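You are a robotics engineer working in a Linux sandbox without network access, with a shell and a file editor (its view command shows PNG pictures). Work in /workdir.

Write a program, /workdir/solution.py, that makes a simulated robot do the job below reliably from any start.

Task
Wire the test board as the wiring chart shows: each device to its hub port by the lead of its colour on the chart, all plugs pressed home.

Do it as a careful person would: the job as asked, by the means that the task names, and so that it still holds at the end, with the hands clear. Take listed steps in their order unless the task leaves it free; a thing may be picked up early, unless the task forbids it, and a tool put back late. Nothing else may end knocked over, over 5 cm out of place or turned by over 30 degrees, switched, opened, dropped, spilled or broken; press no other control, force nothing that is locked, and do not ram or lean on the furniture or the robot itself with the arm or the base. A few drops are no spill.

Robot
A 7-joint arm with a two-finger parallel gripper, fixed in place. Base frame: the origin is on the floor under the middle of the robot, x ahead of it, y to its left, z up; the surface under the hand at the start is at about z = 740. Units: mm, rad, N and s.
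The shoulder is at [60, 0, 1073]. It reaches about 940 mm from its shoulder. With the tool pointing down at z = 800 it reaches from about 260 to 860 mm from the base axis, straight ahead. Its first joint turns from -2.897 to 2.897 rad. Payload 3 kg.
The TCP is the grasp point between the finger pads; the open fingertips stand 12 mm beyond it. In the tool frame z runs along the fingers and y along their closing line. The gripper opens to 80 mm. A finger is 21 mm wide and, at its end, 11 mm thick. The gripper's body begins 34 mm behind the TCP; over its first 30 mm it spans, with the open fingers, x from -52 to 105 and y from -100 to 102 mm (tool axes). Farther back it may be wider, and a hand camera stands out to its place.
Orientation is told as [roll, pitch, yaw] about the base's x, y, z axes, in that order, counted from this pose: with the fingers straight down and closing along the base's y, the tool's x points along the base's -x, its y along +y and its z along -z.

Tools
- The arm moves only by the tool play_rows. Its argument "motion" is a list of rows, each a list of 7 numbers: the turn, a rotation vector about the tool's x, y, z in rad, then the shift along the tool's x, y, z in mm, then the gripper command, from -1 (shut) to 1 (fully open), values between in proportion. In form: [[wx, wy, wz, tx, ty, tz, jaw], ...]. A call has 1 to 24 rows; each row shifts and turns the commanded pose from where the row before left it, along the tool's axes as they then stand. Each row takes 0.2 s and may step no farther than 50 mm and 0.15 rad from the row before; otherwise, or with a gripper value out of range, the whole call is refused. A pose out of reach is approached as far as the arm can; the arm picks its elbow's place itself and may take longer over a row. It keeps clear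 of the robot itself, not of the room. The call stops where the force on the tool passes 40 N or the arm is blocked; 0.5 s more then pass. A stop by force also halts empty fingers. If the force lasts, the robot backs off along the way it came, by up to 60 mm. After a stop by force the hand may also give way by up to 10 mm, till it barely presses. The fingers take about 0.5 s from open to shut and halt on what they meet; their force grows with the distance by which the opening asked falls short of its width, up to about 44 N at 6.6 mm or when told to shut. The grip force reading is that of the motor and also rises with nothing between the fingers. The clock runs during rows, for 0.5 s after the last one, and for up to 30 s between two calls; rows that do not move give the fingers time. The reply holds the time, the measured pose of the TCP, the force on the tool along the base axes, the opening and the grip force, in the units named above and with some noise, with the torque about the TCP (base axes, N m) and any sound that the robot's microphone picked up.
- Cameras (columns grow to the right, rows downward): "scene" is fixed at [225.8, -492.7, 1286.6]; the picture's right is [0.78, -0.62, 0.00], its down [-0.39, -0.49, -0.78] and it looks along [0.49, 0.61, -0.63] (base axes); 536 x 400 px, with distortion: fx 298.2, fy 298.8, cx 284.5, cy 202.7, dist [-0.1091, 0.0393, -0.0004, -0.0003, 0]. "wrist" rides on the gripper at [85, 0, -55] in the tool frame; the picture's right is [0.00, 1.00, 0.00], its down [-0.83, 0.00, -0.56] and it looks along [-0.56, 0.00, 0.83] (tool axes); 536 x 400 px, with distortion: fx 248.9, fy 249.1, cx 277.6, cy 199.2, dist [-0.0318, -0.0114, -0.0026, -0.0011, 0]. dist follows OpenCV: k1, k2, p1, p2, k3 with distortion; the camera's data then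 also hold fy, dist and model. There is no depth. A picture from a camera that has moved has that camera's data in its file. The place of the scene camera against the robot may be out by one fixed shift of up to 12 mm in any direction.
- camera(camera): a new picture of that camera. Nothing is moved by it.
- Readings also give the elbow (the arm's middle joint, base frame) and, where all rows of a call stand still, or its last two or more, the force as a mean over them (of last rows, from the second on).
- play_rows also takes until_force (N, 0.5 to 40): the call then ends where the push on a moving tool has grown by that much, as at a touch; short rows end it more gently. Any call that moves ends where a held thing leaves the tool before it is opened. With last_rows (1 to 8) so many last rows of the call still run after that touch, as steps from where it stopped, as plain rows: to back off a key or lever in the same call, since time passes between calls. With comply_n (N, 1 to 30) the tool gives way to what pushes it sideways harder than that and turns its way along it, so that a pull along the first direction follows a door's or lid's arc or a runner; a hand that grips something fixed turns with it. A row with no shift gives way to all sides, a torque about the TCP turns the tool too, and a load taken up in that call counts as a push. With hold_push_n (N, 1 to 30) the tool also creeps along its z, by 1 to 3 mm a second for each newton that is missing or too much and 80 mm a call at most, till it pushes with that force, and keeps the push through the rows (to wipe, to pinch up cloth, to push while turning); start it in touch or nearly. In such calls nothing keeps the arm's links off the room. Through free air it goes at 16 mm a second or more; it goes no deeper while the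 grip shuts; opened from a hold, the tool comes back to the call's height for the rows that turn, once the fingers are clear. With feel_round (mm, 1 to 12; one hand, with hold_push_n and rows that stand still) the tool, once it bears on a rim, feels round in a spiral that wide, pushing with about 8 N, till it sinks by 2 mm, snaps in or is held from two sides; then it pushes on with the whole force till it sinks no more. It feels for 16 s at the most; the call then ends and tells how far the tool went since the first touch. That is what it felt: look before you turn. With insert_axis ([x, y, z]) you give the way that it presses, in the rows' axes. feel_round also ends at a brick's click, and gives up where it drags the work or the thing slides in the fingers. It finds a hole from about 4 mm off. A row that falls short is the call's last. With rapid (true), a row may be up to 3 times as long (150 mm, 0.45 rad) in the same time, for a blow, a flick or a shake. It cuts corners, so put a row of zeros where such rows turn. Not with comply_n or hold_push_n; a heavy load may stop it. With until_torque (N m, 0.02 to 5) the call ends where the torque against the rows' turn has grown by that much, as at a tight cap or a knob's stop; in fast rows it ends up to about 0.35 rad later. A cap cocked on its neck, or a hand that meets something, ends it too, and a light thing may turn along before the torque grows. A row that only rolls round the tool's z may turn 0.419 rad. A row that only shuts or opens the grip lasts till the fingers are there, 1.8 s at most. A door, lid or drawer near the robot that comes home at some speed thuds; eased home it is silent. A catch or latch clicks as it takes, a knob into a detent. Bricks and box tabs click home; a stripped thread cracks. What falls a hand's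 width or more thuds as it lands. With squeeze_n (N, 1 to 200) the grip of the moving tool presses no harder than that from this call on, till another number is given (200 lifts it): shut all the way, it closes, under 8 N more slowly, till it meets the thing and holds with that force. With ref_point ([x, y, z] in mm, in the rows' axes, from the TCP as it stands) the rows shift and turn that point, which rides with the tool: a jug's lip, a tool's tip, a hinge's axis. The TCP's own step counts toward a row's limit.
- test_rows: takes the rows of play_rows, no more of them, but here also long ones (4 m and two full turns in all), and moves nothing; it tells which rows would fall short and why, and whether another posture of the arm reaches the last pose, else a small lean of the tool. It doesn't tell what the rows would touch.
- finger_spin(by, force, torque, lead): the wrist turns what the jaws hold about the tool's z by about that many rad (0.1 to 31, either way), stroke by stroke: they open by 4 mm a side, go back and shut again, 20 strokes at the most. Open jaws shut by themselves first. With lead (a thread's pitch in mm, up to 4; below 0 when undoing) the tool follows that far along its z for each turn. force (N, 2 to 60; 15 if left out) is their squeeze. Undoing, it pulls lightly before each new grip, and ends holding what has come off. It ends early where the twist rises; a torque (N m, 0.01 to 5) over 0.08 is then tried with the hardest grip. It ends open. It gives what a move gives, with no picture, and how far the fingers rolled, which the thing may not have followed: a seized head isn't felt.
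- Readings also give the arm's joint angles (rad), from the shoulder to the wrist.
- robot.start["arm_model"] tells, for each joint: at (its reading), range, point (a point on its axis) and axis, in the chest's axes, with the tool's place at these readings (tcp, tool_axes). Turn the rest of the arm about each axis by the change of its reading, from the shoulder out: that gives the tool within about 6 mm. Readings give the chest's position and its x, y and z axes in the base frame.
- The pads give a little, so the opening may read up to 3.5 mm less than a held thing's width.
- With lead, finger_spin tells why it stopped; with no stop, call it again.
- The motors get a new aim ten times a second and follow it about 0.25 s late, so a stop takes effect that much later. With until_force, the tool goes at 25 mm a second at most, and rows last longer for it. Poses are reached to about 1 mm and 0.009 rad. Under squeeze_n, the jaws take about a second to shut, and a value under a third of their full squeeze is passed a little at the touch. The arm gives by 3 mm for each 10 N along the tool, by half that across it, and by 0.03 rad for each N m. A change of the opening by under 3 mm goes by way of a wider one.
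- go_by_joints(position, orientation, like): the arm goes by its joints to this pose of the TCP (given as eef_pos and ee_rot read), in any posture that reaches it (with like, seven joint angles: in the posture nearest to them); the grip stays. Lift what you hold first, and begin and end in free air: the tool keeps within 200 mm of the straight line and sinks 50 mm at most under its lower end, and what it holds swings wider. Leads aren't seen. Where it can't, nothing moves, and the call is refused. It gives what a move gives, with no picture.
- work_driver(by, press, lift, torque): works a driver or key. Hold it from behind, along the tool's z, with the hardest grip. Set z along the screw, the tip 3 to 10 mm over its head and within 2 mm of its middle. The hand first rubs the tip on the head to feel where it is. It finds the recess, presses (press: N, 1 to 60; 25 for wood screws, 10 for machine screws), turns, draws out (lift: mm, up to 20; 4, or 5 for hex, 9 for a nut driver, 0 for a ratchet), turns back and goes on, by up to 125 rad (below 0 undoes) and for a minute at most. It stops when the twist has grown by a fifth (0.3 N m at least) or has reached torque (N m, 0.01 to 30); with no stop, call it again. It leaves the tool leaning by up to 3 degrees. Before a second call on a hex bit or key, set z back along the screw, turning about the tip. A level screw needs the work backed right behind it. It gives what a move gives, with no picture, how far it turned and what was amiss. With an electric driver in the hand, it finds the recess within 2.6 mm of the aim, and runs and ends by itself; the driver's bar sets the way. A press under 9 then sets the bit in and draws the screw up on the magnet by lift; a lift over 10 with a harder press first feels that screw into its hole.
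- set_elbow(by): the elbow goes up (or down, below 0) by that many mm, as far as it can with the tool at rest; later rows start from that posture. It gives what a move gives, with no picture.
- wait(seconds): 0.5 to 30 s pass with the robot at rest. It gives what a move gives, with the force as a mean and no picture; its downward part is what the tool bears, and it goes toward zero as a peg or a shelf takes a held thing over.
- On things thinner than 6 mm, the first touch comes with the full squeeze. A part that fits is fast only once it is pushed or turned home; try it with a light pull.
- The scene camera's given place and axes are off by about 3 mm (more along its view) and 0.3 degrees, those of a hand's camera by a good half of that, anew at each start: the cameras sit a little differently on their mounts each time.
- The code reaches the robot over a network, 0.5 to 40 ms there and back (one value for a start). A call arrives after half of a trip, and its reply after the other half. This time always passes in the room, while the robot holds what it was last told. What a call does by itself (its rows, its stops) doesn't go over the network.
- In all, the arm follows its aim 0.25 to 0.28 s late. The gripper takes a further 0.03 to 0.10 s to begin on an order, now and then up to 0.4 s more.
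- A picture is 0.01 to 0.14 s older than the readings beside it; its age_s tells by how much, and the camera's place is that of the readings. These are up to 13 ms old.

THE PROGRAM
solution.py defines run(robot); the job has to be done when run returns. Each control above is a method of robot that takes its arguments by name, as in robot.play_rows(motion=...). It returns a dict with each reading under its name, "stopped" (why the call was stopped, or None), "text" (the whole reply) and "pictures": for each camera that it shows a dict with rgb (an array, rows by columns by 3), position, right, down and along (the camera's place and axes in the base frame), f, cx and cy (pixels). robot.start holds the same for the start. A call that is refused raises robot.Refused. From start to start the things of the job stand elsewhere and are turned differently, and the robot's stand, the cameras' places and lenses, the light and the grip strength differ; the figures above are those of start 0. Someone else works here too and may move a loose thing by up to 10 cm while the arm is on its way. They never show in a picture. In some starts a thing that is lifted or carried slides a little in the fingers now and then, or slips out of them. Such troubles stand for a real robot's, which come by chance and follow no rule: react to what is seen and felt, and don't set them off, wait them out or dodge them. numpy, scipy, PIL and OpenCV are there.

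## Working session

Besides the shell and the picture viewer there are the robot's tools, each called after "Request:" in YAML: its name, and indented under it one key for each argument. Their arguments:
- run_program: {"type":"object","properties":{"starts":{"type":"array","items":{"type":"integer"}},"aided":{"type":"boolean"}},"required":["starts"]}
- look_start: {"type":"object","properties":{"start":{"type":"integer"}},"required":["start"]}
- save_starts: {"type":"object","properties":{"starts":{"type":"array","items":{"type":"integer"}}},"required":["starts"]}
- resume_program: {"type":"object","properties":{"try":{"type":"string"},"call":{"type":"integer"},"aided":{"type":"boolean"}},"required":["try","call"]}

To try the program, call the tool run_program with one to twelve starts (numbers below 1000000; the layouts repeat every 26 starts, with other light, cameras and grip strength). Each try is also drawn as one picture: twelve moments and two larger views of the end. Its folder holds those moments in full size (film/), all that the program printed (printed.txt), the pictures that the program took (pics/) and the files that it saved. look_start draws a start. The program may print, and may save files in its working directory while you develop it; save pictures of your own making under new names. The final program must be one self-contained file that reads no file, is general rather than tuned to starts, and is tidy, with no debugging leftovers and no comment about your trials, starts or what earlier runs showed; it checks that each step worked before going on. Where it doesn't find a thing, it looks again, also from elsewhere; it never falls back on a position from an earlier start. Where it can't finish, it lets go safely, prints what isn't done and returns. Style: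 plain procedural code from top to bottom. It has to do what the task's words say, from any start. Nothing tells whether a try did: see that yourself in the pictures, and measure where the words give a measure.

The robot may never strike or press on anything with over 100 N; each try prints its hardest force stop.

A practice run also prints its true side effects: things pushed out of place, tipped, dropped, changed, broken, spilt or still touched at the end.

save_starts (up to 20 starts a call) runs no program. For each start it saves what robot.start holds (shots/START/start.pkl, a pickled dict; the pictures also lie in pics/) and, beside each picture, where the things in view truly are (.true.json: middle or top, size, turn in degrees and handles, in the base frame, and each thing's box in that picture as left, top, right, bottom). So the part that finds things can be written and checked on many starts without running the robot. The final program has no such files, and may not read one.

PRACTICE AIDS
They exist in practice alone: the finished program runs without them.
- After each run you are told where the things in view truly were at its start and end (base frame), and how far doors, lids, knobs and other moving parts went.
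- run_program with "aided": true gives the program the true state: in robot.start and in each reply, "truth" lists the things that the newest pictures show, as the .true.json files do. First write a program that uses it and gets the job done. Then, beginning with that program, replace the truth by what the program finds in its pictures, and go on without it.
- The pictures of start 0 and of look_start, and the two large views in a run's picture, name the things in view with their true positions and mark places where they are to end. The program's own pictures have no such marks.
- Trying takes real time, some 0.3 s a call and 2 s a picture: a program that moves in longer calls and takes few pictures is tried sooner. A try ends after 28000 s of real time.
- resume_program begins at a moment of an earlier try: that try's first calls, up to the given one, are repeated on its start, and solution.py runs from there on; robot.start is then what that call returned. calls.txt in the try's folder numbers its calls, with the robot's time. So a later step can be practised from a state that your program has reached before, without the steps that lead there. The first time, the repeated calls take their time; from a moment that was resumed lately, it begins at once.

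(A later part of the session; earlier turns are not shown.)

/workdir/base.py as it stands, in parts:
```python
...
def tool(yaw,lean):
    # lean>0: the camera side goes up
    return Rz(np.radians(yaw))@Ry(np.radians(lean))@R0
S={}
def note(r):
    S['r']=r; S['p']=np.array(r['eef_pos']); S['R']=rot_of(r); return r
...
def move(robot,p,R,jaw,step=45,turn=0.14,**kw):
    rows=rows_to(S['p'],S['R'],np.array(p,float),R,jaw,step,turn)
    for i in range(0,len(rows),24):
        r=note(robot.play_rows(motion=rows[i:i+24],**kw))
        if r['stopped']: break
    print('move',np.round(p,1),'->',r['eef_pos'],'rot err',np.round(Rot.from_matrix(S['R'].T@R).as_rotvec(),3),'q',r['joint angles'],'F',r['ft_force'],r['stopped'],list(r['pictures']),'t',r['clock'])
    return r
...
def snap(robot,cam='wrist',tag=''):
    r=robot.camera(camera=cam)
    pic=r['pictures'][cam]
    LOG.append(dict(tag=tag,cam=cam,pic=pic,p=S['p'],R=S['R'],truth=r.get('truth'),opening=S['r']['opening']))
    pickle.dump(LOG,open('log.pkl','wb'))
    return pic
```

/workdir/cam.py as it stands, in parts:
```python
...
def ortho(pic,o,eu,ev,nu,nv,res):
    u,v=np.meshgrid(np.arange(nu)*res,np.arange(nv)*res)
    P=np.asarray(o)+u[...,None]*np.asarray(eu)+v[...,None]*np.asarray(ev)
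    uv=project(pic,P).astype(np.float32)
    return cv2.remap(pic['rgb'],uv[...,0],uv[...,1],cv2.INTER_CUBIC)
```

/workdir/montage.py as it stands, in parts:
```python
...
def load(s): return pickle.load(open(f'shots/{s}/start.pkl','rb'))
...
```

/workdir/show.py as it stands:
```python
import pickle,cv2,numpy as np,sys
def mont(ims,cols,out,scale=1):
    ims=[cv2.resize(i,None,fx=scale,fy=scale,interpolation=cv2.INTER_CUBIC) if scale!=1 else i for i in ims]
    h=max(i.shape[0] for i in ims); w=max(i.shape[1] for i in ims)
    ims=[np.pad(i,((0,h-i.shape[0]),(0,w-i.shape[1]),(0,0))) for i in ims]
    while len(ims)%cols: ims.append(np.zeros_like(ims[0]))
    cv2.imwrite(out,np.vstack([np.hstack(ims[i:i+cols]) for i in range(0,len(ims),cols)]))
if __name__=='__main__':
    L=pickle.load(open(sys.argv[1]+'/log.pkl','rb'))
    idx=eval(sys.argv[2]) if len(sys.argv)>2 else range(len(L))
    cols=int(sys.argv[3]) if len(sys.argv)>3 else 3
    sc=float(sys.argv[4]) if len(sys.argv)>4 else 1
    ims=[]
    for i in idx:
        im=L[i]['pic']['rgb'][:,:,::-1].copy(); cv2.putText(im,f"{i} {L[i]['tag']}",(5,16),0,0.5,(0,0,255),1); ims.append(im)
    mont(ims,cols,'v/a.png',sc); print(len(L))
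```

```bash
cd /workdir; grep -v "^move.*None" runs/007_start3/printed.txt | cut -c1-170; cat > showtag.py <<'E'
import pickle,cv2,numpy as np,sys,re
from show import mont
L=pickle.load(open(sys.argv[1]+'/log.pkl','rb'))
ims=[]
for i,l in enumerate(L):
    if re.search(sys.argv[2],l['cam']+' '+l['tag']):
        im=l['pic']['rgb'][:,:,::-1].copy(); cv2.putText(im,f"{i} {l['tag']}",(5,16),0,0.5,(0,0,255),1); ims.append(im)
print(len(ims))
a=int(sys.argv[4]) if len(sys.argv)>4 else 0
cols=int(sys.argv[3]) if len(sys.argv)>3 else 3
mont(ims[a:a+cols*cols],cols,'v/a.png',3/cols if cols!=3 else 1)
E
python3 showtag.py runs/007_start3 "wrist (moved|yellow|blue|red|white)"
```

```text
yellow [-134. -100.  747.] dir -180.0 90
yellow [ 274. -101.  747.] dir 0.0 90
opening 12.9
[0 0 0] [250.2, 592.5, 756.3] F [0.36, 0.32, 0.17] T [0.01, 0.01, -0.02] 31.6 []
yellow [-136. -175.  752.] dir -167.0 94
yellow [ 264. -100.  747.] dir 8.0 90
opening 13.1
[  0   0 -28] [360.5, 713.8, 797.1] F [2.14, -5.45, 28.34] T [0.02, -0.26, -0.01] 13.0 ['heard: snap']
[ 0  0 10] [360.5, 713.9, 797.2] F [3.07, 3.57, 10.28] T [0.2, -0.19, -0.01] 13.0 []
[0 0 0] [360.5, 713.9, 797.3] F [-0.09, 0.25, 0.12] T [-0.04, 0.0, 0.0] 26.0 []
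yellow [161. -89. 747.] dir -23.0 90
opening 12.6
[0 0 0] [453.1, 388.7, 757.4] F [-0.16, -0.02, 0.14] T [0.0, -0.02, 0.01] 31.5 []
yellow [ 154. -181.  750.] dir -31.0 81
opening 13.8
[  0   0 -28] [478.8, 604.9, 803.3] F [-3.15, -7.56, 35.36] T [0.02, -0.17, -0.04] 13.7 []
NO SNAP
[ 0  0 10] [479.2, 605.2, 803.5] F [-0.72, -2.23, 19.63] T [0.06, -0.08, -0.04] 13.7 []
[0 0 0] [479.0, 605.1, 802.8] F [-0.16, -0.07, 0.07] T [0.0, 0.02, 0.0] 25.9 []
blue [-282. -129.  747.] dir 177.0 90
blue [ 125. -149.  747.] dir -3.0 90
opening 12.9
[  0   0 -28] [610.9, 455.3, 796.3] F [-5.93, -3.68, 26.19] T [0.04, 0.04, 0.02] 12.9 ['heard: snap']
[ 0  0 10] [611.1, 455.4, 796.3] F [0.06, 3.69, 6.75] T [0.11, -0.09, 0.02] 12.9 []
[0 0 0] [611.0, 455.4, 796.4] F [0.32, 0.14, 0.08] T [-0.03, 0.01, -0.02] 25.7 []
blue [ -77. -102.  747.] dir -157.0 90
opening 12.9
[0 0 0] [290.6, 555.1, 756.3] F [-0.1, 0.15, 0.03] T [-0.02, 0.05, 0.01] 31.7 []
blue [ -71. -175.  751.] dir -145.0 91
opening 13.0
[  0   0 -28] [514.1, 568.8, 801.9] F [-2.58, -1.69, 33.35] T [-0.01, 0.05, 0.05] 13.0 []
NO SNAP
[ 0  0 10] [514.2, 568.9, 802.1] F [2.94, 5.9, 16.52] T [0.15, -0.06, -0.02] 12.9 []
[0 0 0] [514.1, 568.7, 801.5] F [-0.2, 0.04, 0.37] T [-0.02, 0.0, 0.0] 26.3 []
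red [-199. -176.  747.] dir -179.0 90
red [ 208. -177.  747.] dir 1.0 90
opening 13.0
[  0   0 -28] [299.9, 766.7, 796.5] F [0.05, -11.8, 26.45] T [-0.08, -0.12, -0.08] 13.0 ['heard: snap']
[ 0  0 10] [300.0, 766.8, 796.6] F [2.96, -2.44, 11.46] T [0.08, -0.14, -0.04] 13.0 []
[0 0 0] [300.0, 766.7, 796.6] F [-0.16, -0.2, 0.08] T [0.01, 0.01, -0.03] 25.8 []
red [  69. -144.  747.] dir -30.0 90
move [412.  476.9 756.5] -> [415.8, 480.5, 767.5] rot err [-0.059  0.045 -0.06 ] q [1.56, 1.042, -0.586, 1.503, -0.065, 1.271, -0.681] F [-0.8, 1.4, 3.9] stopped in row 1
opening 0.0
[  0   0 -28] [436.5, 624.2, 791.8] F [-0.84, -0.28, 10.26] T [0.01, 0.0, -0.02] 0.0 ['stops so far: 1, the hardest at 52 N']
NO SNAP
[ 0  0 10] [437.7, 624.1, 794.8] F [0.0, -0.07, -0.06] T [-0.03, 0.01, 0.01] 0.0 ['stops so far: 1, the hardest at 52 N']
[0 0 0] [437.7, 624.1, 794.8] F [-0.01, 0.02, -0.27] T [-0.01, 0.01, 0.02] 26.0 ['stops so far: 1, the hardest at 52 N']
white [-201. -244.  747.] dir 178.0 90
white [ 207. -255.  747.] dir -2.0 90
opening 12.8
[  0   0 -28] [553.9, 512.1, 796.8] F [-1.38, -6.44, 23.1] T [0.01, -0.07, 0.0] 12.8 ['heard: snap', 'stops so far: 1, the hardest at 52 N']
[ 0  0 10] [554.0, 512.3, 796.9] F [3.25, -2.38, 6.92] T [0.06, -0.13, -0.06] 12.8 ['stops so far: 1, the hardest at 52 N']
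[0 0 0] [554.0, 512.2, 796.9] F [-0.06, -0.24, -0.09] T [0.0, -0.01, 0.02] 25.9 ['stops so far: 1, the hardest at 52 N']
white [-111. -184.  747.] dir -130.0 90
opening 12.8
[  0   0 -28] [411.4, 664.7, 796.6] F [-3.52, -8.92, 26.32] T [-0.05, -0.09, -0.04] 12.8 ['heard: snap', 'stops so far: 1, the hardest at 52 N']
[ 0  0 10] [411.6, 664.9, 796.7] F [-1.04, -2.78, 10.31] T [0.04, -0.08, -0.02] 12.8 ['stops so far: 1, the hardest at 52 N']
[0 0 0] [411.6, 664.9, 796.7] F [0.16, -0.22, -0.16] T [0.01, 0.03, -0.02] 25.8 ['stops so far: 1, the hardest at 52 N']
11
```

View /workdir/v/a.png

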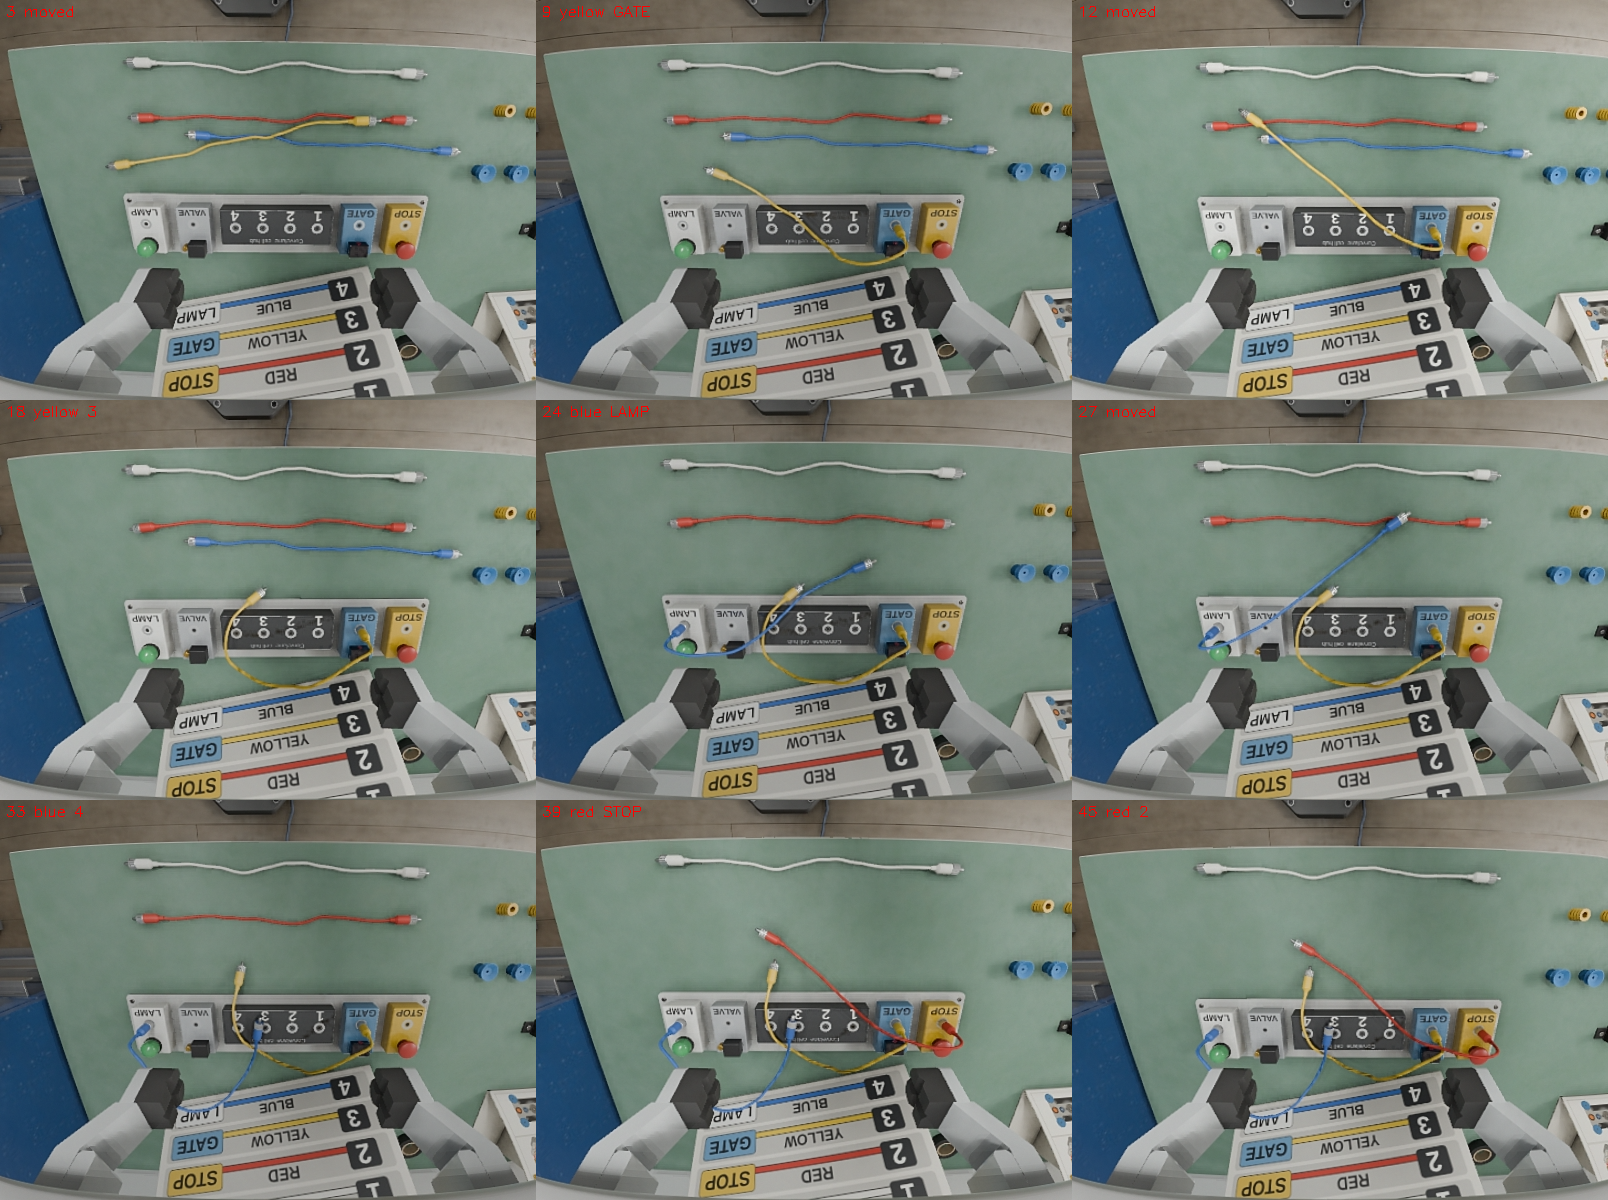

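```bash
cd /workdir && cat > p_board.py <<'E'
from cam import *
UP=np.array([0,0,1.])
def hub_template(res):
    u,v=np.meshgrid(np.arange(-106,106.1,res),np.arange(40,-54.1,-res))
    t=np.where((abs(u)<94)&(v<31)&(v>-36),0.0,0.8)
    for c in (-69,-23,23,69):
        r=np.hypot(u-c,v); t[(r>4)&(r<9.5)]=1; t[(abs(u-c)<5)&(abs(v+22)<8)]=0.6
    return cv2.GaussianBlur(t.astype(np.float32),(0,0),0.8)
def find_hub(pic):
    res=2.5; t=hub_template(res); best=(-1,)
    mid=pic['position']+pic['along']*(776-pic['position'][2])/pic['along'][2]
    az=np.arctan2(mid[1],mid[0])
    for a in az+np.radians(np.arange(-75,76,3)):
        ev=np.array([np.cos(a),np.sin(a),0]); eu=np.cross(ev,UP)
        o=mid-450*eu+450*ev
        g=ortho(pic,o,eu,-ev,360,360,res).astype(np.float32).mean(2)
        m=cv2.matchTemplate(g,t,cv2.TM_CCOEFF_NORMED)
        _,s,_,(x,y)=cv2.minMaxLoc(m)
        if s>best[0]: best=(s,o+(x*res+106)*eu-(y*res+40)*ev,a)
    return best
E
cat > e5.py <<'E'
def run(robot):
    note(robot.start)
    a=np.clip(np.arctan2(S['p'][1],S['p'][0]),-3,3)
    move(robot,[*S['p'][:2],1100],S['R'],1)
    for a in (45,):
        move(robot,[520*np.cos(np.radians(a)),520*np.sin(np.radians(a)),1100],tool(a,5),1)
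        s,BO,ang=find_hub(snap(robot,tag='find'))
    print('HUB',s,BO,np.degrees(ang))
    EV=np.array([np.cos(ang),np.sin(ang),0]); EU=np.cross(EV,UP); yaw=np.degrees(ang)
    def B(u,v,z): p=BO+u*EU+v*EV; p[2]=z; return p
    def view(cam,R,tag):
        move(robot,cam-R@np.array([85,0,-55.]),R,1); snap(robot,tag=tag)
    view(B(0,-190,1030),tool(yaw,-22),'chart')
    view(B(-170,-150,1030),tool(yaw,18),'s0')
    view(B(0,-260,1030),tool(yaw,5),'s1')
    view(B(170,-150,1030),tool(yaw,18),'s2')
    view(B(0,-90,1030),tool(yaw,25),'s3')
    view(B(130,-120,990),tool(yaw+90,20),'right')
    view(B(0,-150,1030),tool(yaw,0),'mid')
    view(B(-130,-120,990),tool(yaw-90,20),'left')
    view(B(0,-150,1000),tool(yaw,-20),'mid2')
    view(B(-90,-120,850),tool(yaw,-40),'low0')
    view(B(90,-120,850),tool(yaw,-40),'low1')
E
cat base.py cam.py <(grep -v "^from cam" p_board.py) e5.py > solution.py
```

```text
(no output)
```

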